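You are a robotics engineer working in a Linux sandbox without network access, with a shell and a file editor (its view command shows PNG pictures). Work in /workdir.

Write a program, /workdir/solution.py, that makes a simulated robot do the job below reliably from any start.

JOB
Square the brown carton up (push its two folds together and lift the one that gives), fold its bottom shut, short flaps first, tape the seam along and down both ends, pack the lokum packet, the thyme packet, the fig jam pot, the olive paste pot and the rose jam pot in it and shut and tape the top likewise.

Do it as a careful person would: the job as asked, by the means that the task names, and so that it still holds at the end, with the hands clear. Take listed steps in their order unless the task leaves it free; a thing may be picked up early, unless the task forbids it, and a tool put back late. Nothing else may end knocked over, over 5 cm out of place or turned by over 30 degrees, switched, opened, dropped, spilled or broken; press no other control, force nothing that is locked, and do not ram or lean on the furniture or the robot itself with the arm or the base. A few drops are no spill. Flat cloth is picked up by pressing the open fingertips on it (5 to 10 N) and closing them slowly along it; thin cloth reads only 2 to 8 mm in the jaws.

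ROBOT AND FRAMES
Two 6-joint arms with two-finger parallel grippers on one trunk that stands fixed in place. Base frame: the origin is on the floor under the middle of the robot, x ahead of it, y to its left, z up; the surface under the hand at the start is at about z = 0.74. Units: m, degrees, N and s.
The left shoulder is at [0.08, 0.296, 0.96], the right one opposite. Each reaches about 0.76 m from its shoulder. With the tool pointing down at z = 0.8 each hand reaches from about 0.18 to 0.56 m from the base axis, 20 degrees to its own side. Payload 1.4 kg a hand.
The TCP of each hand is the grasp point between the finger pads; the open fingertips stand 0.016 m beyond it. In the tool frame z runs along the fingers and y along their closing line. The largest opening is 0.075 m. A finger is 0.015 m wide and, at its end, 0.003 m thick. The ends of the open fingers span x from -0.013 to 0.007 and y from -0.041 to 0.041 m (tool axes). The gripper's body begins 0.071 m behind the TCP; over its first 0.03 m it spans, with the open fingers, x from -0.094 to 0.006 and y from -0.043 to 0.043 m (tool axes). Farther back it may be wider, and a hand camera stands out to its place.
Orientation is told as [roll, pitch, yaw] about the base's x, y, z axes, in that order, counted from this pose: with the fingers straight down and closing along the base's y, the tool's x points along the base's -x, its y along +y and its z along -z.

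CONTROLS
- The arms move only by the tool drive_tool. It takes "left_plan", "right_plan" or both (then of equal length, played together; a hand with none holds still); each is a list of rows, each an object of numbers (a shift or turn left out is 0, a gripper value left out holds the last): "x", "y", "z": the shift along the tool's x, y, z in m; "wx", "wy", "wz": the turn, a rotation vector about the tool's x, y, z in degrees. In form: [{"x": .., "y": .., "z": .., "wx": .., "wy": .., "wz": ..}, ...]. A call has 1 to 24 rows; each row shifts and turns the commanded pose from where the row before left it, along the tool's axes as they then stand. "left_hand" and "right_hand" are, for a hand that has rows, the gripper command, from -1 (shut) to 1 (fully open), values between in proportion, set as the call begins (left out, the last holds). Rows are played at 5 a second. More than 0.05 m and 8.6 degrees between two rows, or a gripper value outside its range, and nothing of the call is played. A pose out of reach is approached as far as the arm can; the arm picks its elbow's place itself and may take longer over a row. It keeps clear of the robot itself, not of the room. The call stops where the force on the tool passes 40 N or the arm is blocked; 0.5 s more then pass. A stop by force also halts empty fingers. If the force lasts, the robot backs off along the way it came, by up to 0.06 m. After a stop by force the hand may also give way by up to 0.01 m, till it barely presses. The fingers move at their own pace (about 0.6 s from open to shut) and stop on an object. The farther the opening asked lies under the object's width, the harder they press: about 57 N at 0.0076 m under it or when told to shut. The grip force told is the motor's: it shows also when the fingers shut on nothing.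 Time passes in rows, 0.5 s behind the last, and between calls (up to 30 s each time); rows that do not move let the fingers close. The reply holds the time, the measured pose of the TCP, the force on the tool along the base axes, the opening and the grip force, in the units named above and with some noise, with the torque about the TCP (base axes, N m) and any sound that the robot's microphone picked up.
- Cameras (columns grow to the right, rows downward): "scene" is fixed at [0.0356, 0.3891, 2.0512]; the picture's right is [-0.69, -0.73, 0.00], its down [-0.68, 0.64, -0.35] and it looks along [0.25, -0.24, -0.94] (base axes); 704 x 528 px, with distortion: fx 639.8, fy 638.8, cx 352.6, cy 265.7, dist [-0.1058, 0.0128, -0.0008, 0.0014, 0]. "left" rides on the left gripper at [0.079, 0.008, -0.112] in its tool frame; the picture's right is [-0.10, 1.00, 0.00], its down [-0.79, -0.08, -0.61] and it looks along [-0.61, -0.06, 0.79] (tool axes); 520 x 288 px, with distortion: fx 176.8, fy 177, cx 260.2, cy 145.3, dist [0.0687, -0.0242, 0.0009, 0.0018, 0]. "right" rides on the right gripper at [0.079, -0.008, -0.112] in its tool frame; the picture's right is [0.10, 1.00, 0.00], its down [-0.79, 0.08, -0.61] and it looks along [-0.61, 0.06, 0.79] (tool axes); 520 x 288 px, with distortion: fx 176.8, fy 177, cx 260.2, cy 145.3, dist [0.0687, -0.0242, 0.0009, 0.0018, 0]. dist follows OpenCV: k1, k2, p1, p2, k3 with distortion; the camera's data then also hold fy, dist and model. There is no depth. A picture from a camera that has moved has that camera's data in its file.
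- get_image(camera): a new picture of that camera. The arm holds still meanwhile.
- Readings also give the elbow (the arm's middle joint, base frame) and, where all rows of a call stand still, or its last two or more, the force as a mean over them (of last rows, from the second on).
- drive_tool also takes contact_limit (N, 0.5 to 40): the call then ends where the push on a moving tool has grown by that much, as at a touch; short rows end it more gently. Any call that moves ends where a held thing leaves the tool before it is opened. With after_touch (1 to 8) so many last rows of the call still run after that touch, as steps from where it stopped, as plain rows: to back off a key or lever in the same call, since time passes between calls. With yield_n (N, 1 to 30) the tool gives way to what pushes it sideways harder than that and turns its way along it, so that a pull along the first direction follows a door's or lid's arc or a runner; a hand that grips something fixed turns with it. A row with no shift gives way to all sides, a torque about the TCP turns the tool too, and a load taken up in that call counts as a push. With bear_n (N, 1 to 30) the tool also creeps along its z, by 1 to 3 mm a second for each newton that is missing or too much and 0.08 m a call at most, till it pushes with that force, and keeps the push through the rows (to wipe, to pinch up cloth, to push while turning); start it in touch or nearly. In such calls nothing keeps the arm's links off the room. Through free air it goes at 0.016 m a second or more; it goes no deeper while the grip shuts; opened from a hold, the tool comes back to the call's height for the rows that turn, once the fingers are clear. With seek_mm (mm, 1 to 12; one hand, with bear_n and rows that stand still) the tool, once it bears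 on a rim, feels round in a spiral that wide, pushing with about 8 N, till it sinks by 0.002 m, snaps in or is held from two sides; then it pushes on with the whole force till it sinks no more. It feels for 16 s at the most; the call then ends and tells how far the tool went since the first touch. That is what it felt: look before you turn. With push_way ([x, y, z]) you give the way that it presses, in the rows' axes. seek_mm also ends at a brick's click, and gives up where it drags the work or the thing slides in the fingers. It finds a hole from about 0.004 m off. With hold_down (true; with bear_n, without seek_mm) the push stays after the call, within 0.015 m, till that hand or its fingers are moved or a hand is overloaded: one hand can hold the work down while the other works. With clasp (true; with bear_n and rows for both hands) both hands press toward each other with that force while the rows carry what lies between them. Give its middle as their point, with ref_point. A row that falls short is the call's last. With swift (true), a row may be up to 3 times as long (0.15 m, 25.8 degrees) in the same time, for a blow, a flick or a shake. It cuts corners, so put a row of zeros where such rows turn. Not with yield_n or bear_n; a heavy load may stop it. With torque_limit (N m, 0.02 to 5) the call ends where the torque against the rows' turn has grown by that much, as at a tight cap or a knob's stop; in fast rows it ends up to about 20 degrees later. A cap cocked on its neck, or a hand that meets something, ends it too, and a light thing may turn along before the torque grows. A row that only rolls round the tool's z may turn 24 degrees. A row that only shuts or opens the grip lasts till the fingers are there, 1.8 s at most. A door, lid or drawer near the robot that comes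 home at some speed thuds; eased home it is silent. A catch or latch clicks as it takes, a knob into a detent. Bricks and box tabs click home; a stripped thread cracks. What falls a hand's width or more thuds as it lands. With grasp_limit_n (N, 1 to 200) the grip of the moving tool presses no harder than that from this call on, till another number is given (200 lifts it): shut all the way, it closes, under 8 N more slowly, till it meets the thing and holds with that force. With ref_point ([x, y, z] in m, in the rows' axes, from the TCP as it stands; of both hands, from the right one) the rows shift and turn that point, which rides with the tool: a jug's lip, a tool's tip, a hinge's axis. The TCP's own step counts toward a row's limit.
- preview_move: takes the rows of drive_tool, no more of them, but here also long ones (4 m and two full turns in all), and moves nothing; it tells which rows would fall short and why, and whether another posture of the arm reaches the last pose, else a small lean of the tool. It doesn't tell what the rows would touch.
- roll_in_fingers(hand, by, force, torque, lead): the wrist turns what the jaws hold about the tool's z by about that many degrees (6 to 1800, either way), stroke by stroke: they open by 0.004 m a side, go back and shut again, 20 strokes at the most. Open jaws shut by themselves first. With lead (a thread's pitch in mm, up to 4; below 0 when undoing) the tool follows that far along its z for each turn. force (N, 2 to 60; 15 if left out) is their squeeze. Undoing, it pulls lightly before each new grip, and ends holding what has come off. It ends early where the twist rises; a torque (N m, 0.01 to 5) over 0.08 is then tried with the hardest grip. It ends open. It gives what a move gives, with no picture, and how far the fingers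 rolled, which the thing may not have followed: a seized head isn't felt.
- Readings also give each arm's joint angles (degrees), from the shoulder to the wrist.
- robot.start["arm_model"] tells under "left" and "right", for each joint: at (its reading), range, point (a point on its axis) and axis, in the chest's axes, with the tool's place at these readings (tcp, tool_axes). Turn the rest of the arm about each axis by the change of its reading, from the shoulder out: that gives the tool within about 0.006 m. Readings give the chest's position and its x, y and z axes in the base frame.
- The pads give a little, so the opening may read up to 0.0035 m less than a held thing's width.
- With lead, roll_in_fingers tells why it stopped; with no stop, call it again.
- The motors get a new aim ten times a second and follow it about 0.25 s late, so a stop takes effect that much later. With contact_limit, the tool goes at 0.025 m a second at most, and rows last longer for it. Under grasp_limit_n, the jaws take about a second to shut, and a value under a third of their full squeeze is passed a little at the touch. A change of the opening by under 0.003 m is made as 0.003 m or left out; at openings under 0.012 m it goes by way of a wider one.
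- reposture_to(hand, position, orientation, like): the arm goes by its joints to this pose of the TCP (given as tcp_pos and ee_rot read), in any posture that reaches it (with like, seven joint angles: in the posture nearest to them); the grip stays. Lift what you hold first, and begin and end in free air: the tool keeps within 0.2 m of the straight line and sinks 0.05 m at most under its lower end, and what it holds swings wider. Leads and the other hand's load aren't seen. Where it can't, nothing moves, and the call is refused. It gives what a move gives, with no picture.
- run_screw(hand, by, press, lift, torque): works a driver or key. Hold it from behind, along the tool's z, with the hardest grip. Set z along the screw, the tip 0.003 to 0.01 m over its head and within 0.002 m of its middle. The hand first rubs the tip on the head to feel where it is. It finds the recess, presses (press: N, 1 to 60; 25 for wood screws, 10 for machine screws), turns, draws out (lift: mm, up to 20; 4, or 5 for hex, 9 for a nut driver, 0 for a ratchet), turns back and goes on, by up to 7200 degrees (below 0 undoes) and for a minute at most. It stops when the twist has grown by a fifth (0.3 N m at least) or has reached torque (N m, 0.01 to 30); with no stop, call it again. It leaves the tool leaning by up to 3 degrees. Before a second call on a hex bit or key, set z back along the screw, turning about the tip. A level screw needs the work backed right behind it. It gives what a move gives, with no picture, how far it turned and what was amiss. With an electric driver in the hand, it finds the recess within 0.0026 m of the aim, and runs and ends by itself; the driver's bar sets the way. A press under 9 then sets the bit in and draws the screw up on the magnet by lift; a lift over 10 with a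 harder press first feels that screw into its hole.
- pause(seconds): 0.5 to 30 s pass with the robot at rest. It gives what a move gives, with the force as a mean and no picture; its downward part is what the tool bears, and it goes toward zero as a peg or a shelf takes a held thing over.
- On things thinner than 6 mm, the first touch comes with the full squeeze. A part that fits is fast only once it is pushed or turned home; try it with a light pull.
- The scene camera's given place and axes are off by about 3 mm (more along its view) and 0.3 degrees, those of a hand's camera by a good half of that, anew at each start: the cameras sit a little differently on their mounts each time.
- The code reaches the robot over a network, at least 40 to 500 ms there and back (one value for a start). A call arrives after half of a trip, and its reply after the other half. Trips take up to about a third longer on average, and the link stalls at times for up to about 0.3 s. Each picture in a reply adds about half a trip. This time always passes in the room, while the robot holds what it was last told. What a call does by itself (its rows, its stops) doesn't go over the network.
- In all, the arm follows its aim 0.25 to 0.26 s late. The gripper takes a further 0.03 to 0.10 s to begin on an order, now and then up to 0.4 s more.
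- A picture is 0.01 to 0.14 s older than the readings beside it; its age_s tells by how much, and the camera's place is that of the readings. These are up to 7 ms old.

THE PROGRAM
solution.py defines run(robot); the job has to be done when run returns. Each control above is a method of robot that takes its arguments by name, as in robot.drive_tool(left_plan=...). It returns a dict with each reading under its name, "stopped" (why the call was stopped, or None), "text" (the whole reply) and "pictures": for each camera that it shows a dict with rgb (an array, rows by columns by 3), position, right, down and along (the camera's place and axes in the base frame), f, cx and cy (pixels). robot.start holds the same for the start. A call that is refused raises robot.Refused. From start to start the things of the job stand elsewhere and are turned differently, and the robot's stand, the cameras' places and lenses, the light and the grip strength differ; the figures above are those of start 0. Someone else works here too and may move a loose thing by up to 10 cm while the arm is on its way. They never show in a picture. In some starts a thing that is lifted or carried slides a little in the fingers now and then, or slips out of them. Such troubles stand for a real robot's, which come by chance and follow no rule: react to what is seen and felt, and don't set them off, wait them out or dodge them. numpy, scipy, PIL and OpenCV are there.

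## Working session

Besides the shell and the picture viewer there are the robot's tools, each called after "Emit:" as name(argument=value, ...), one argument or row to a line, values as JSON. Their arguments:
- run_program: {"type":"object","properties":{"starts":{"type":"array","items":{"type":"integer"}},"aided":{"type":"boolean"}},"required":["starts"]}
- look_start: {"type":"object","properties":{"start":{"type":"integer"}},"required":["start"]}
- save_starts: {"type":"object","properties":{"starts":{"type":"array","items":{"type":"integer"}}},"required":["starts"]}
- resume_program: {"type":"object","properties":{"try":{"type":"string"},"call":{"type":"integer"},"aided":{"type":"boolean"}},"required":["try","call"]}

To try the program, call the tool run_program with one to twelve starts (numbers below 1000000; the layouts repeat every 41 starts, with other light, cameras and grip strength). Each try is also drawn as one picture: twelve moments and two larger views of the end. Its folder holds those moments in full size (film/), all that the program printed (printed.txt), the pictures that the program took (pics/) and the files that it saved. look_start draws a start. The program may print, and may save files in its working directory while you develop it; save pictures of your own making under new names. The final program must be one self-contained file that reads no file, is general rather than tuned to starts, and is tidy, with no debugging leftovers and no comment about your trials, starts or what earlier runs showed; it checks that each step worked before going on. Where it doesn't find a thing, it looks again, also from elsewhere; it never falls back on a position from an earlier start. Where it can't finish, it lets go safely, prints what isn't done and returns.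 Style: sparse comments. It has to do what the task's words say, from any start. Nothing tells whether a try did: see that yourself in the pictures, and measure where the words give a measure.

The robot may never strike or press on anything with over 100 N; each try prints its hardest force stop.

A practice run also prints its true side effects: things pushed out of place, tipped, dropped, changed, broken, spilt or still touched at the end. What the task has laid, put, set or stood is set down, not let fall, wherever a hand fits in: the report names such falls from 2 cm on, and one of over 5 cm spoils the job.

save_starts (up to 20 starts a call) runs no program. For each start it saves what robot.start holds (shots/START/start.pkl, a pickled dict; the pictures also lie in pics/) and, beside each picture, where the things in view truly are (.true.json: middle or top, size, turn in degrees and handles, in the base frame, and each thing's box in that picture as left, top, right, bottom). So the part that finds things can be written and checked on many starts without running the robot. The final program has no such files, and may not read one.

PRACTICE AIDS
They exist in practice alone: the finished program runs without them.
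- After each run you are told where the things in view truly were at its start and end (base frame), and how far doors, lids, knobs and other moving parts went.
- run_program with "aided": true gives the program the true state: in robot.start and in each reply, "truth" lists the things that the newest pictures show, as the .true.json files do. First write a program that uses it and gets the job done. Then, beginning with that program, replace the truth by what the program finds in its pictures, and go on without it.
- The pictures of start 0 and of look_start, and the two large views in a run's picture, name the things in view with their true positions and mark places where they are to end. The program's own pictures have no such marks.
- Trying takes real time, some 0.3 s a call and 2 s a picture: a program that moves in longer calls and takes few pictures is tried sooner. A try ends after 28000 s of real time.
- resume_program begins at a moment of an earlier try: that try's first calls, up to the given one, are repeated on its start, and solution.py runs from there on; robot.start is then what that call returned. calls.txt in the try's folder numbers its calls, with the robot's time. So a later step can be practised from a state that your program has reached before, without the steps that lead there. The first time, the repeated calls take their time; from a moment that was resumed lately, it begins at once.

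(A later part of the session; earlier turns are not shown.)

```bash
cd /workdir && cat core.py carton.py
```

```text
import re
from contextlib import suppress
from functools import lru_cache, partial
from itertools import product

import numpy as np
import cv2
from scipy import ndimage as ndi
from scipy.optimize import minimize
from scipy.spatial.transform import Rotation

X, Y, Z = np.eye(3)
TABLE = 0.74
SIDE = {'left': 1, 'right': -1}


class Trouble(Exception):
    pass


class Slipped(Trouble):
    pass


def V(*a):
    return np.array(a, float)


def unit(v):
    return np.asarray(v, float) / np.linalg.norm(v)


def sind(a):
    return np.sin(np.radians(a))


def cosd(a):
    return np.cos(np.radians(a))


def wrap(a, period=360):
    return (a + period / 2) % period - period / 2


def heading(v):
    return np.degrees(np.arctan2(v[1], v[0]))


def turn(v):
    return cv2.Rodrigues(np.radians(np.asarray(v, float)))[0]


def turn_of(R):
    return Rotation.from_matrix(R).as_rotvec(degrees=True)


def rx(a):
    c, s = cosd(a), sind(a)
    return np.array([[1, 0, 0], [0, c, -s], [0, s, c]])


def ry(a):
    c, s = cosd(a), sind(a)
    return np.array([[c, 0, s], [0, 1, 0], [-s, 0, c]])


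def rz(a):
    c, s = cosd(a), sind(a)
    return np.array([[c, -s, 0], [s, c, 0], [0, 0, 1]])


def axes(z, x=None, y=None):
    z = unit(z)
    if y is None:
        y = np.cross(z, x)
    y = unit(y - z * np.dot(y, z))
    return np.column_stack([np.cross(y, z), y, z])


class Pose:
    def __init__(self, p=(0, 0, 0), R=np.eye(3)):
        self.p, self.R = np.array(p, float), np.array(R, float)

    def __matmul__(self, other):
        if isinstance(other, Pose):
            return Pose(self.p + self.R @ other.p, self.R @ other.R)
        return np.asarray(other, float) @ self.R.T + self.p

    def __add__(self, shift):
        return Pose(self.p + shift, self.R)

    def __sub__(self, shift):
        return Pose(self.p - shift, self.R)

    @property
    def yaw(self):
        return heading(self.R[:, 0])

    def inv(self):
        return Pose(-self.R.T @ self.p, self.R.T)

    def toward(self, other, t):
        return Pose(self.p + t * (other.p - self.p), self.R @ turn(t * turn_of(self.R.T @ other.R)))

    def gap(self, other):
        return np.linalg.norm(self.p - other.p), np.linalg.norm(turn_of(self.R.T @ other.R))


# ---------------------------------------------------------------- arms

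DOWN = np.diag([-1.0, 1.0, -1.0])
TIP = V(-0.003, 0, 0.016)
WRIST_TO_TCP = V(0.044, 0, 0.1664)
UPPER, FORE = 0.264, V(0.245, 0, 0.06)
LOW, HIGH = V(-148, -88, 2, -88, 2, -118), V(173, 118, 175, 88, 178, 118)
STIFFNESS = V(80, 80, 80, 10, 10, 10)
FRICTION = V(0.35, 0.6, 0.45, 0.42, 0.5, 0.42)
WEIGHTS = V(14.4, 9.6, 4.6, 3.9, 7.8)
FLEX, PLAY, LAG = V(0, 0.045, 0.01, 0.27, 0.25, 0.27), V(0, 0, 0, 0.17, 0.13, 0.1), V(0.15, 0.05, 0, 0, 0.05, 0.04)
# Joint offsets, the base's tilt and shift, and the camera's turn and shift on its mount.
ARM_SPREAD = V(0.7, 1, 1, 4, 2, 2, 0.5, 0.5, 0.012, 0.008, 0.008, 0.17, 0.17, 0.17, 0.002, 0.002, 0.002)


def leaning(azimuth, lean):
    """The tool pointing down and, by the lean, toward the azimuth, with the camera underneath."""
    return rz(azimuth) @ ry(-lean) @ DOWN


def tip_at(p, R, tip=TIP):
    return Pose(p - R @ tip, R)


def chain(hand, q):
    """The tool's pose, and each joint's point and axis."""
    s = SIDE[hand]
    A = rz(-s * q[0])
    base = V(0.06, 0.3 * s, 0.96)
    shoulder = base + 0.02 * A[:, 0]
    elbow = shoulder + A @ ry(q[1]) @ V(0, 0, UPPER)
    knuckle = elbow + A @ ry(q[1] + q[2] - 90) @ FORE
    B = A @ ry(q[1] + q[2] + q[3] - 180)
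    wrist = knuckle - 0.074 * B[:, 2]
    R = B @ rx(s * (q[4] - 90)) @ rz(s * q[5]) @ DOWN
    points = np.array([base, shoulder, elbow, knuckle, wrist, wrist])
    spins = np.array([-s * Z, A[:, 1], A[:, 1], A[:, 1], s * B[:, 0], -s * R[:, 2]])
    return Pose(wrist + R @ WRIST_TO_TCP, R), points, spins


def forward(hand, q):
    return chain(hand, q)[0]


def solve(hand, pose):
    """The joint angles for a pose, and the degrees left to the nearest limit."""
    s = SIDE[hand]
    w = pose.p - pose.R @ WRIST_TO_TCP - V(0.06, 0.3 * s, 0.96)
    swing = heading(w)
    M = rz(-swing) @ pose.R @ DOWN
    pitch = np.degrees(np.arctan2(M[0, 2], M[2, 2]))
    lean = -np.degrees(np.arcsin(np.clip(M[1, 2], -1, 1)))
    roll = np.degrees(np.arctan2(M[1, 0], M[1, 1]))
    r = np.hypot(w[0], w[1]) - 0.02 + 0.074 * sind(pitch)
    h = w[2] + 0.074 * cosd(pitch)
    d, fore = np.hypot(r, h), np.linalg.norm(FORE)

    def corner(a, b, c):
        return np.degrees(np.arccos(np.clip((a * a + b * b - c * c) / (2 * a * b), -1, 1)))

    elbow = 180 - corner(UPPER, fore, d) + heading(FORE[[0, 2]])
    shoulder = np.degrees(np.arctan2(r, h)) - corner(UPPER, d, fore)
    q = V(-s * swing, shoulder, elbow, wrap(pitch + 180 - shoulder - elbow), 90 + s * lean, s * roll)
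    return q, min((q - LOW).min(), (HIGH - q).min(), (0.509 - d) * 500)


def torques(hand, q, force, at=TIP):
    pose, points, spins = chain(hand, q)
    return np.cross(spins, pose @ at - points) @ force


def own_weight(hand, q):
    pose, points, spins = chain(hand, q)
    centres = np.vstack([(points[1:4] + points[2:5]) / 2, points[4], pose @ V(-0.04, 0, -0.09)])
    levers = centres[:, None] - points
    return WEIGHTS @ (np.tri(5, 6, 1) * (spins[:, 1] * levers[..., 0] - spins[:, 0] * levers[..., 1]))


class Aim:
    """A true pose of the tool, with the force that its point `at` is to exert."""

    def __init__(self, pose, force=(0, 0, 0), at=TIP):
        self.pose, self.force, self.at = pose, np.array(force, float), at


class Arm:
    astray, carries = False, 0

    def __init__(self, hand):
        self.hand = hand
        self.errors = np.zeros(len(ARM_SPREAD))
        self.foot = V(0.06, 0.3 * SIDE[hand], 0.96)
        self.base = Pose()
        self.q = self.load = None
        self.lag = np.zeros(6)
        self.aim = Aim(Pose())

    def calibrate(self, errors):
        self.errors = errors
        self.base = Pose(self.foot + errors[8:11], turn([*errors[6:8], 0])) @ Pose(-self.foot)

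    def read(self, reply):
        rot = Rotation.from_euler('xyz', reply[self.hand + '_ee_rot'], degrees=True).as_matrix()
        self.said = Pose(reply[self.hand + '_tcp_pos'], rot @ DOWN)
        q = np.delete(np.array(reply[self.hand + '_joint angles'], float), 2)
        if self.q is not None:
            self.lag = np.clip(self.lag + q - self.q, -LAG, LAG)
        self.q = q
        self.width = reply[self.hand + '_gripper_width']
        self.felt = np.array(reply[self.hand + '_ft_force'])
        self.grips = self.width > 0.001 and reply[self.hand + '_grip_force'] > 3

    def solve(self, pose):
        return solve(self.hand, self.base.inv() @ pose)[0]

    def forward(self, q):
        return self.base @ forward(self.hand, q)

    def effort(self, q, aim):
        """The joints' torques for the aim's force and for what the hand holds."""
        torque = torques(self.hand, q, aim.force, aim.at)
        return torque + torques(self.hand, q, self.load[0] * Z, self.load[1]) if self.load else torque

    def give(self, q, effort):
        """How far the links stand off the motors under load."""
        torque = own_weight(self.hand, q) - effort
        return FLEX * torque + PLAY * np.tanh(torque / 0.1)

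    @property
    def joints(self):
        return self.q + self.errors[:6] - self.lag + self.give(self.q, self.effort(self.q, self.aim))

    @property
    def pose(self):
        return self.forward(self.joints)

    @property
    def tip(self):
        return self.pose @ TIP

    def rebase(self):
        """Takes the present pose as the aim."""
        self.aim = Aim(Pose())
        self.aim = Aim(self.pose)
        self.wanted = self.q.copy()

    def restart(self):
        self.rebase()
        self.sent, self.astray = self.said, False
        self.drag, self.trim = np.zeros((2, 6))

    def lack(self, along=1):
        """The force that the hand still lacks to be at its aim."""
        pose, points, spins = chain(self.hand, self.joints)
        J = np.cross(spins, pose @ self.aim.at - points)
        miss = self.aim.pose @ self.aim.at - self.pose @ self.aim.at
        return np.linalg.solve(J.T @ (J / STIFFNESS[:, None]) + 3e-4 * np.eye(3), miss * along)

    def command(self, aim, wanted, drag):
        """The motors' pose for an aim: offsets, friction and give are allowed for."""
        true = self.solve(aim.pose)
        effort = self.effort(true, aim)
        q = true - self.errors[:6] - self.give(true, effort)
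        drag = np.clip(drag + 2 * (q - wanted), -FRICTION, FRICTION)
        motors = np.clip(q + drag + self.trim + np.degrees(effort / STIFFNESS), LOW + 0.5, HIGH - 0.5)
        motors[2] = max(motors[2], 31)
        return forward(self.hand, motors), q, drag

    def room(self, pose):
        """Degrees left to the nearest limit."""
        q, room = solve(self.hand, self.base.inv() @ pose)
        q = q - self.errors[:6]
        return min(room + 3, (q - LOW).min(), (HIGH - q).min(), (q[2] - 31) / 2)


def row(a, b):
    step = a.inv() @ b
    return dict(zip(('x', 'y', 'z', 'wx', 'wy', 'wz'), map(float, np.r_[step.p, turn_of(step.R)])))


class Rig:
    def __init__(self, robot):
        self.robot = robot
        self.arms = {hand: Arm(hand) for hand in SIDE}
        self.left, self.right = self.arms['left'], self.arms['right']
        self.take(robot.start)
        for arm in self.arms.values():
            arm.restart()

    def take(self, reply):
        self.reply = reply
        for arm in self.arms.values():
            arm.read(reply)

    def between(self, hand, a, b, t, joints):
        if joints:
            arm = self.arms[hand]
            pose = arm.forward((1 - t) * arm.solve(a.pose) + t * arm.solve(b.pose))
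        else:
            pose = a.pose.toward(b.pose, t)
        return Aim(pose, a.force + t * (b.force - a.force), b.at if b.force.any() else a.at)

    def move(self, left=None, right=None, speed=0.15, spin=35, joints=False, wait=0, grip=None, **options):
        """Takes the hands through their aims, both in step. False if the robot stopped short."""
        ways = {hand: [a if isinstance(a, Aim) else Aim(a) for a in (way if isinstance(way, list) else [way])]
                for hand, way in (('left', left), ('right', right)) if way is not None}
        state = {hand: (self.arms[hand].aim, self.arms[hand].sent, self.arms[hand].wanted, self.arms[hand].drag)
                 for hand in ways}
        firsts = {hand: self.arms[hand].command(aim, *rest)[0] for hand, (aim, _, *rest) in state.items()}
        steps, count = [], int(max(max(state[hand][1].gap(first) / V(0.015, 3)) for hand, first in firsts.items()))
        for todo in range(count, 0, -1):
            new = {hand: (aim, sent.toward(firsts[hand], 1 / todo), *rest) for hand, (aim, sent, *rest) in state.items()}
            steps.append(({hand: row(state[hand][1], new[hand][1]) for hand in ways}, new))
            state = new
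        for k in range(len(next(iter(ways.values())))):
            count = 1
            for hand, way in ways.items():
                shift, angle = state[hand][0].pose.gap(way[k].pose)
                push = np.linalg.norm(state[hand][0].force - way[k].force)
                count = max(count, int(np.ceil(max(5 * shift / speed, 5 * angle / spin, push / 3) - 1e-6)))
            for _ in range(12):
                now, part = state, []
                for i in range(1, count + 1):
                    new = {}
                    for hand, way in ways.items():
                        aim = self.between(hand, state[hand][0], way[k], i / count, joints)
                        new[hand] = (aim,) + self.arms[hand].command(aim, *now[hand][2:])
                    part.append(({hand: row(now[hand][1], new[hand][1]) for hand in ways}, new))
                    worst = max(max(now[hand][1].gap(new[hand][1]) / V(0.048, 8.4)) for hand in ways)
                    now = new
                    if worst > 1:
                        break
                else:
                    break
                count = int(count * 1.3) + 1
            else:
                raise Trouble('the arm has no way there')
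            steps += part
            state = now
        steps += [({hand: {'x': 0.0} for hand in ways}, state)] * wait
        size = int(np.ceil(len(steps) / np.ceil(len(steps) / 24)))
        for first in range(0, len(steps), size):
            part = steps[first:first + size]
            call = {hand + '_plan': [rows[hand] for rows, _ in part] for hand in ways}
            call.update({hand + '_hand': float(np.clip(width / 0.0375 - 1, -1, 1)) for hand, width in (grip or {}).items()})
            self.take(self.robot.drive_tool(**call, **options))
            if self.reply['stopped']:
                for hand in ways:
                    self.arms[hand].restart()
                if 'left the tool' in self.reply['stopped']:
                    raise Slipped('what the hand held has slipped out')
                return False
            short = re.findall(r'(left|right) hand out of reach\D*(\d+).*?short by ([\d.]+) m and ([\d.]+)', self.reply['text'])
            for hand in ways:
                arm = self.arms[hand]
                for _, played in part[:int(short[0][1])] if short else part:
                    before = arm.sent
                    arm.aim, arm.sent, arm.wanted, arm.drag = played[hand]
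                for name, _, shift, angle in short:
                    if name == hand:
                        length, turned = arm.sent.gap(before)
                        arm.sent = arm.sent.toward(before, min(1, (float(shift) + 0.003 * float(angle)) / (length + 0.003 * turned + 1e-9)))
                        arm.astray = True
            if any(self.arms[hand].width < 0.5 * self.arms[hand].carries for hand in ways):
                raise Slipped('what the hand held has slipped out')
            if short:
                return False
        return True

    def anchor(self, hand):
        """In free air: makes the motors' aim known again after a row fell short."""
        arm = self.arms[hand]
        pose = arm.said
        rot = Rotation.from_matrix(pose.R @ DOWN).as_euler('xyz', degrees=True)
        try:
            self.take(self.robot.reposture_to(hand=hand, position=pose.p.tolist(), orientation=rot.tolist(),
                                              like=np.insert(arm.q, 2, 0).tolist()))
        except self.robot.Refused:
            return
        arm.restart()
        arm.sent = pose

    def jaws(self, hand, width, force=None):
        options = {} if force is None else {'grasp_limit_n': force}
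        self.move(**{hand: self.arms[hand].aim}, wait=3 if force is None else 6, grip={hand: width}, **options)
        return self.arms[hand].width

    def settle(self, *hands):
        """In free air: takes out what is left of the joints' error."""
        for hand in hands:
            arm = self.arms[hand]
            error = arm.wanted - arm.q
            far = np.abs(error) > 0.15
            same = np.sign(error) == np.sign(arm.drag)
            arm.trim = np.clip(arm.trim + np.where(far & same, error, 0.5 * error * far), -1.5, 1.5)
            arm.drag = np.where(far, np.sign(error) * FRICTION, arm.drag)
        self.move(**{hand: self.arms[hand].aim for hand in hands}, wait=1)
from core import *

# ---------------------------------------------------------------- the carton

LONG, WIDE, WALL, CARD, FLAP, SLOT = 0.2, 0.14, 0.102, 0.0035, 0.071, 0.003
WALLS = ('front', 'far', 'back', 'near')


def on_table(x, y, yaw):
    return Pose((x, y, TABLE), rz(yaw))


def place_of(pose):
    return V(*pose.p[:2], pose.yaw)


class Carton:
    """Lying on its front wall, standing on its open lower flaps, tipped from there onto its far wall, or standing on its sealed bottom.

    Standing, its x runs from the front wall to the back wall and its y from the far wall to the near wall.
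    Its state is its place, the angle between its walls, and how far each upper flap is folded in.
    """

    def __init__(self, stance, state):
        self.stance, self.state = stance, np.array(state, float)
        self.place, self.angle = self.state[:3], self.state[3]
        self.flaps = dict(zip(WALLS, self.state[4:]))
        self.frame = on_table(*self.place)
        if stance == 'lying':
            self.pose = self.frame @ Pose((0, 0, CARD + WIDE * sind(self.angle) / 2), ry(-90))
        elif stance == 'tipped':
            self.pose = self.frame @ Pose((0, 0, CARD + LONG / 2), rx(90) @ rz(90 - self.angle))
        else:
            self.pose = self.frame + (WALL / 2 + (FLAP if stance == 'open' else 0.0015)) * Z
        self.rim = self.pose.p[2] + WALL / 2 - TABLE

    def but(self, place=None, angle=None, keep=None, **flaps):
        """The same with some changes; the wall to keep stays where it is."""
        place, angle = self.place if place is None else place, self.angle if angle is None else angle
        new = Carton(self.stance, [*place, angle, *{**self.flaps, **flaps}.values()])
        return new.but(new.place + (self.hinge(keep).p - new.hinge(keep).p) * V(1, 1, 0)) if keep else new

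    def hinge(self, wall, end=1):
        """The crease of a wall's upper flap: x inward, y along it, z along the wall."""
        slant = V(sind(self.angle), -cosd(self.angle), 0)
        middle, inward = {'front': (-WIDE / 2 * slant, 0), 'far': (-LONG / 2 * Y, self.angle),
                          'back': (WIDE / 2 * slant, 180), 'near': (LONG / 2 * Y, self.angle + 180)}[wall]
        return self.pose @ Pose(middle + end * (WALL / 2 - 0.004 * (wall in ('far', 'near'))) * Z, rz(inward))

    def plates(self):
        """Each wall with its upper and its lower flap, as poses and half sizes."""
        boxes = []
        for wall, length in zip(WALLS, (LONG, WIDE, LONG, WIDE)):
            upper, lower = self.hinge(wall), self.hinge(wall, -1)
            height, flap = np.linalg.norm(upper.p - lower.p), V(CARD / 2, length / 2 - SLOT, FLAP / 2)
            boxes += [(lower @ Pose((-CARD / 2, 0, height / 2)), V(CARD / 2, length / 2, height / 2)),
                      (upper @ Pose(R=ry(self.flaps[wall])) @ Pose((-CARD / 2, 0, FLAP / 2)), flap),
                      (lower @ Pose(R=ry(-90 * (self.stance == 'sealed'))) @ Pose((-CARD / 2, 0, -FLAP / 2)), flap)]
        return boxes
```

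```bash
cd /workdir && cat table.py
```

```text
from work import *

# ---------------------------------------------------------------- setting the table in order

ROLLER = V(0.142, -0.057, 0)
GUN_BALLS = np.array([[x, -0.023, 0, 0.019] for x in np.linspace(-0.14, -0.02, 6)]
                     + [[0.037 + 0.03 * cosd(a), 0.003 + 0.03 * sind(a), 0, 0.034] for a in range(0, 360, 60)]
                     + [[0.13, -0.047, -0.012, 0.022], [0.13, -0.047, 0.012, 0.022], [0.1, -0.04, 0, 0.03]])
HOLD = V(-0.003, 0, 0.006)
FLAT, FLAT_SPOTS = (0.122, 0.172), list(product((0, -0.04, 0.04), (0, -0.05, 0.05)))


def gun_grip(along, lean, flip, tilt=0):
    """The tool in the gun's axes; with a flip of 1 its camera faces the roller."""
    return tip_at(V(along, -0.023, -0.018), rx(tilt) @ axes(V(sind(lean), 0, -cosd(lean)), x=flip * X))


TAPING_GRIP = gun_grip(-0.045, 15, 1)


def back(pose, by):
    return pose @ Pose((0, 0, -by))


def carried(place, start, goal):
    """Where a place gets to on a thing that goes from start to goal."""
    return place_of(on_table(*goal) @ on_table(*start).inv() @ on_table(*place))


def good_grips(name, place):
    """The ways to take a good, as azimuth and lean; a packet's azimuth counts from its length."""
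    radial = heading(place[:2] - V(0.06, 0.3))
    return list(product(radial + np.arange(-105, 106, 15) if GOODS[name][2] else (0, 180), range(0, 36, 5)))


def good_grip(name, place, azimuth, lean):
    """Packets are taken beyond their middle, so that the hand stays clear of the carton's near wall."""
    _, half, is_round = GOODS[name]
    azimuth += place[2] * (not is_round)
    point = good_pose(name, place).p + (half[2] - 0.011) * Z + 0.018 * (not is_round) * rz(azimuth)[:, 0]
    return tip_at(point, leaning(azimuth, lean), HOLD)


class Tidier(Worker):
    def look_round(self):
        views = self.survey()
        self.front = find_front(views)
        leaflet = self.seek('leaflet', 'right', lambda views: find_leaflet(views, self.front), V(self.front + 0.42, -0.15), views)
        self.things['unknown'][1:], self.things['leaflet'] = [], leaflet_boxes(leaflet)
        self.rear = leaflet[0] + (leaflet[1] + 0.08) * np.tan(np.radians(leaflet[2]))
        self.carton = flat_carton(self.seek('carton', 'right', find_flat, V(self.front + 0.2, -0.2), views))
        self.locate('tape gun', 'right', views, V(self.front + 0.25, -0.55), 0.27)
        self.locate('lokum packet', 'left', views, V(self.front + 0.28, 0.2), 0.36)
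        self.ground = chart(views + self.find_goods(self.places['lokum packet'], GOODS, views), 'wood', 0)
        for place, half in [(self.carton.place, V(0.12, 0.17)), *((place, BULK[name]) for name, place in self.places.items())]:
            self.ground[covered(place, half + 0.012)] = 1
        del self.things['unknown']
        self.plan_spots()

    def find_goods(self, middle, names, views=()):
        """Finds the tray and these goods on it. Gives the new views that this took."""
        close = []
        for _ in range(2):
            self.watch('left', ring(V(*middle[:2], TABLE), 0.15, 0.03), 0.36, [view.pose.p for view in close])
            close += self.views('left')
        close += self.views('scene')
        self.locate('tray', 'left', [*views, *close], middle, 0.12)
        for name in names:
            self.locate(name, 'left', close, self.places['tray'], 0.13)
        return close

    def on_tray(self):
        frame = on_table(*self.places['tray']).inv()
        return [name for name in GOODS if name in self.places and (abs(frame @ V(*self.places[name][:2], TABLE)) < TRAY).all()]

    def plan_spots(self):
        self.flat_spot = V(min(self.rear - 0.125, max(0.44, self.front + 0.155)), -0.09, 0)
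        self.fold_spot = V(max(self.front + 0.09, 0.41), -0.12, 0)
        x, y, *turns = (np.interp(self.rear, (0.51, 0.55, 0.6), values) for values in (
            (0.38, 0.418, 0.422), (-0.065, -0.08, -0.08), (45, 55, 56), (39, 45, 46), (63, 58, 58)))
        self.tape_spots = {'open': V(x, y, turns[0]), 'sealed': V(x, y, turns[1])}
        self.turn_spot = V(x + 0.003, -0.11, turns[2])
        x = max(self.front + 0.075, 0.37)
        y = 0.3 - np.sqrt(0.467 ** 2 - (x - 0.06) ** 2)
        self.pack_spot = V(x, y, heading(V(x - 0.06, y - 0.3)) + 90)

    def spots(self, name, turns, skip=(), more=()):
        """Places for a thing on the bare table, clear of the others and of the work on the carton; the nearest first."""
        here, half = self.places[name], BULK[name]
        work = [(on_table(*self.flat_spot), V(0.135, 0.19, 0.1)), (on_table(*self.tape_spots['sealed']), V(0.09, 0.16, 0.1)),
                (on_table(*self.pack_spot), V(0.085, 0.115, 0.1))]
        others, work = self.space(skip=('table', name, *skip)), Space([*work, *more])
        footprint = box_balls(Pose((0, 0, 0.01)), V(*half[:2], 0.001), 0.012)
        shifts = np.arange(-0.3, 0.31, 0.02)
        for shift in sorted(product(shifts, shifts, turns), key=lambda d: np.hypot(d[0], d[1]) + 0.0006 * abs(d[2])):
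            balls = placed(on_table(*here + shift), footprint)
            if lookup(self.ground, (balls[None, :, 1::-1] - GRID[0, 0, 1::-1]) / CELL).clip(-0.5, 0.5).mean() > 0.36:
                if work.clearance(balls).min() > -0.004 and others.clearance(balls).min() > 0.002:
                    yield here + shift

    def lift(self, hand, name, balls, height):
        arm = self.arms[hand]
        self.homes.setdefault(name, self.places[name])
        self.taken[hand], self.held[hand], arm.carries = (name, self.places.pop(name), arm.aim.pose), balls, arm.width
        self.move(hand, arm.aim.pose + height * Z, speed=0.08)

    def put_down(self, hand):
        """Puts what the hand carries back where it took it."""
        arm, (name, place, pose) = self.arms[hand], self.taken[hand]
        self.travel(hand, pose + 0.08 * Z, skip=['tray'])
        self.move(hand, pose + 0.012 * Z, speed=0.1)
        self.move(hand, pose, speed=0.03)
        self.unload(hand)
        self.places[name] = place
        self.move(hand, pose - 0.002 * Z, speed=0.03)
        self.rig.jaws(hand, max(0.06, arm.width + 0.016))
        self.move(hand, back(pose, 0.06) + 0.012 * Z, speed=0.1)

    def unload(self, hand):
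        self.arms[hand].load, self.arms[hand].carries, self.held[hand] = None, 0, NOTHING
        return self.taken.pop(hand)[0]

    def regrip(self, name, goals, tip=0, place=None):
        """The ways to carry a good to one of the goals and to tip it back by an angle meanwhile, as `choose` takes them."""
        def aims(option):
            goal, spin, flip, lean, tilt = option
            at = (self.places[name] if place is None else place) + spin * Z
            start = good_pose(name, at, lie)
            take = tip_at(V(*start.p[:2], max(start.p[2], 2 * start.p[2] - TABLE - 0.026)), rz(at[2]) @ ry(lean) @ leaning(lie[1] + flip, 0) @ rx(tilt), HOLD)
            leave = good_pose(name, goals[goal], (lie[0] - tip, lie[1])) @ start.inv() @ take
            return [back(take, 0.06), take, take + 0.06 * Z, leave + 0.08 * Z, leave, back(leave, 0.06) + 0.012 * Z]

        lie = self.lies[name]
        spins = range(0, 360, 20) if GOODS[name][2] and lie[0] != 90 and place is None else [0]
        leans = (range(-45, 46, 15) if not tip else (10, 25) if lie[1] else (33, 39, 45, 51))
        options = list(product(range(len(goals)), spins, (0, 180), leans, (0,) if tip else (0, -15, 15, -30, 30)))
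        return dict(hand='left', options=options, aims=aims, width=0.07, space=self.space('left', (name, 'tray'), TRUNK_AIR), ample=10,
                    cost=lambda option: 0.2 * option[0] + 0.05 * abs(option[3]) + 0.3 * abs(option[4]))

    def carry(self, name, goals, tip=0):
        """False if the hand has no way to."""
        def look():
            self.places[name] = fit_fallen(self.views('left'), name, self.lies[name], self.places[name])[0]
            self.note('refit', name)

        how = self.regrip(name, goals, tip)
        if self.choose(**how) is None:
            return False
        option = self.approach(look=look, **how)
        way = how['aims'](option)
        self.note('carry', name, option, goals[option[0]], tip)
        self.take_good(name, *way[:2])
        self.taken['left'] = name, goals[option[0]], way[4]
        self.put_down('left')
        return True

    def take_good(self, name, before, pose):
        self.reach('left', before)
        self.reach('left', pose, 0.003)
        if not 0.024 < self.rig.jaws('left', 0, 12) < 0.052:
            raise Trouble(f'the {name} is not to be taken')
        self.lift('left', name, np.array([[*HOLD + 0.012 * Z, 0.035]]), 0.06)

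    def pinch(self, hand, pose, width, least):
        """Shuts the fingers on a low thing; lower down if they miss it."""
        self.reach(hand, pose + 0.02 * Z)
        for depth in (0, 0.004, 0.008):
            self.reach(hand, pose - depth * Z, speed=0.04)
            if self.rig.jaws(hand, 0, 40) > least:
                return True
            self.note('pinch', depth)
            self.rig.jaws(hand, width)
        return False

    def slide(self, hand, name, goal, grips, grip, cost, width, least, along=()):
        """Pinches a loose thing and slides it to a place, with the things along that stand on it."""
        def aims(option):
            way = self.slide_way(tuple(self.places[name]), tuple(goal), tuple(BULK[name]), (name, *along))
            poses = [on_table(*place) @ grip(*option) for place in way]
            return [poses[0] + 0.06 * Z, *poses, poses[-1] + 0.06 * Z]

        def look():
            before = self.places[name]
            self.locate(name, hand)
            for other in along:
                self.places[other] = carried(self.places[other], before, self.places[name])

        for attempt in range(5):
            miss = self.places[name] - goal
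            if np.hypot(*miss[:2]) < 0.018 + 0.003 * attempt and abs(wrap(miss[2])) < 7 + 2 * attempt:
                return
            if attempt == 4:
                raise Trouble(f'the {name} does not get to its place')
            way = aims(self.approach(hand, grips(), aims, width, look, space=self.space(hand, (name, *along)), cost=cost))
            start = self.places[name]
            self.homes.setdefault(name, start)
            if self.pinch(hand, way[1] - 0.002 * min(attempt + 1, 2) * Z, width, least):
                hold = self.arms[hand].pose
                way = [pose + (hold.p - way[1].p) * Z for pose in way]
                with suppress(Slipped):
                    self.follow(0.08, **{hand: [Aim(pose, 0.5 * Z) for pose in way[2:-1] + way[-2:-1]]})
                    self.move(hand, way[-2] + self.bias[hand] / 2)
                end = place_of(self.arms[hand].pose @ hold.inv() @ on_table(*start))
                for other in (name, *along):
                    self.places[other] = carried(self.places[other], start, end)
            self.rig.jaws(hand, width)
            self.move(hand, self.arms[hand].aim.pose + 0.06 * Z, speed=0.1)
            look()
            self.failed += [self.tried] * int(np.allclose(self.places[name], start, atol=V(0.005, 0.005, 2)))

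    def slide_gun(self, goal):
        grips = list(product((-0.05, -0.08, -0.11), (10, 25, 35, 45), (-1, 1), (0, -10, -20, -30)))
        self.slide('right', 'tape gun', goal, lambda: grips, lambda *way: Pose(0.029 * Z) @ gun_grip(*way),
                   lambda way: 0.1 * way[1] - 0.7 * way[3], 0.06, 0.015)

    def slide_tray(self, goal):
        def grip(wall, lean, along, flip):
            return Pose(R=rz(wall)) @ tip_at(V(TRAY[wall % 180 // 90] - 0.002, along, 0.006), rx(lean) @ rz(90 * flip) @ DOWN)

        def grips():
            frame, goods = on_table(*self.places['tray']), Space([TOP] + [(on_table(*self.places[name]), BULK[name]) for name in inside])
            ways = [(wall, lean, along * (TRAY[1 - wall % 180 // 90] - 0.025), flip) for wall in range(0, 360, 90)
                    for lean in range(-45, 46, 15) for along in (0, -0.5, 0.5, -1, 1) for flip in (1, -1)]
            return [way for way in ways if np.delete(goods.clearance(placed(frame @ grip(*way), hand_balls(0.024))), FINGERTIPS).min() > -0.003
                    and all(np.linalg.norm((frame @ grip(*way)).p[:2] - self.places[name][:2]) > 0.045 for name in inside)]

        inside = self.on_tray()
        self.slide('left', 'tray', goal, grips, grip, lambda way: 0.1 * abs(way[1]), 0.024, 0.0008, inside)

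    def clear_tray(self):
        """Brings the goods within reach and the tray out of the way, also of the left camera when the carton is turned over."""
        def can_take(name, at, azimuth, lean):
            pose = good_grip(name, at, azimuth, lean)
            return self.left.room(pose) > 8 and self.margin('left', [back(pose, 0.06), pose, pose + 0.06 * Z], 0.07, space) > 6

        def in_reach(place):
            goods = {name: carried(self.places[name], self.places['tray'], place) for name in self.on_tray()}
            return all(any(can_take(name, at, *way) for way in good_grips(name, at) if way[1] in ((10, 30) if GOODS[name][2] else (0, 10, 20)))
                       for name, at in goods.items())

        space = Space([TOP, *TRUNK_AIR, *Carton('sealed', [*self.pack_spot, 90, 0, -39, 0, -39]).plates()])
        camera = [(on_table(*spot) @ Pose((0.2, 0.085, 0)), V(0.035, 0.045, 0.1)) for spot in (self.turn_spot, self.tape_spots['open'])]
        for count in (2, 1, 0):
            for place in self.spots('tray', range(-90, 91, 15), self.on_tray(), camera[:count]):
                if in_reach(place):
                    return self.slide_tray(place)
        raise Trouble('there is no room for the tray')

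    def drag(self, goal, height, spots, half):
        """Drags the carton along, without turning it, with the open fingertips pressed on it."""
        def aims(option):
            x, y, roll, lean = option
            way = self.slide_way(tuple(self.carton.place), (*goal[:2], self.carton.place[2]), half, ())
            poses = [on_table(*place) @ tip_at(V(x, y, height), leaning(roll, lean)) for place in way]
            return [poses[0] + 0.07 * Z, *poses, poses[-1] + 0.05 * Z]

        options = [(*spot, roll, lean) for spot in spots for roll in range(0, 360, 30) for lean in (0, 15, 30)]
        for attempt in range(6):
            if np.hypot(*(self.carton.place - goal)[:2]) < 0.012 + 0.003 * attempt:
                return
            way = aims(self.approach('right', options, aims, 0.075, lambda: self.see('scene', 'right'),
                                     cost=lambda option: 100 * np.hypot(*option[:2]) + 0.15 * option[3]))
            self.move('right', way[1] + 0.012 * Z, speed=0.1)
            self.move('right', way[1], Aim(way[1], -8 * Z), speed=0.04, wait=1)
            touch = self.right.tip
            self.follow(0.07, 2.5, right=[Aim(pose, -8 * Z) for pose in way[2:-1] + way[-2:-1]])
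            self.carton = self.carton.but(self.carton.place + (self.right.tip - touch) * V(1, 1, 0))
            self.move('right', Aim(self.right.pose, -4 * Z), self.right.pose + 0.07 * Z, speed=0.1)
            self.see('scene', 'right')
        raise Trouble('the carton does not get to its place')

    def spin_flat(self, goal):
        """Slides and turns the flat carton under the fingertips of both hands."""
        def aims(hand, option):
            way = self.slide_way(tuple(self.carton.place), tuple(goal), FLAT, ())
            point = rz(-way[:, 2].mean()) @ V(0, 0.095 * SIDE[hand], 0.009)
            poses = [tip_at(on_table(*place) @ point, leaning(*option)) for place in way]
            return [poses[0] + 0.06 * Z, *poses, poses[-1] + 0.05 * Z]

        chosen = {}
        self.park('right')
        for hand in SIDE:
            options = list(product(-SIDE[hand] * np.arange(10, 91, 20), (10, 20, 30, 40)))
            space = self.space(hand, ['carton'], passing=aims('left', chosen['left']) if chosen else ())
            chosen[hand] = self.approach(hand, options, partial(aims, hand), 0, lambda: self.see('scene', hand), space=space,
                                         cost=lambda option: 0.2 * option[1] - 0.03 * abs(option[0]) + 3)
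        ways = {hand: aims(hand, option) for hand, option in chosen.items()}
        self.rig.move(**{hand: way[1] + 0.012 * Z for hand, way in ways.items()}, speed=0.1)
        self.rig.move(**{hand: [way[1], Aim(way[1], -6 * Z)] for hand, way in ways.items()}, speed=0.04, wait=1)
        self.follow(0.07, 2.5, **{hand: [Aim(pose, -6 * Z) for pose in way[2:-1] + way[-2:-1]] for hand, way in ways.items()})
        self.rig.move(**{hand: [Aim(arm.pose, -3 * Z), arm.pose + 0.06 * Z] for hand, arm in self.arms.items()}, speed=0.1)
        self.carton = self.carton.but(goal)
        self.see()

    def place_flat(self):
        """Brings the flat carton to its spot; one that lies askew is turned where there is room for that."""
        def worth(shift):
            gaps = [space.clearance(placed(on_table(*(self.flat_spot + shift)[:2], yaw), outline)).min() for yaw in np.linspace(yaws, 0, 7)]
            return min(*gaps, 0.008) - 0.1 * np.linalg.norm(shift)

        space, outline = self.space(skip=('table', 'carton')), box_balls(Pose((0, 0, 0.01)), V(*FLAT, 0.001), 0.012)
        for _ in range(8):
            yaws = wrap(self.carton.place[2])
            spot = self.flat_spot + max((V(x, y, 0) for x in np.arange(0, -0.11, -0.02) for y in (0, -0.02, -0.04)), key=worth)
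            if abs(yaws) < 7:
                self.park('left')
                return self.drag(self.flat_spot, 0.008, FLAT_SPOTS, FLAT)
            if np.hypot(*(self.carton.place - spot)[:2]) > 0.04:
                self.park('left')
                self.drag(spot, 0.008, FLAT_SPOTS, FLAT)
            self.spin_flat(V(*spot[:2], self.carton.place[2] - 50 * np.sign(yaws)) if abs(yaws) > 60 else self.flat_spot + V(0, 0, self.carton.place[2] - yaws))
        raise Trouble('the flat carton does not turn')
```

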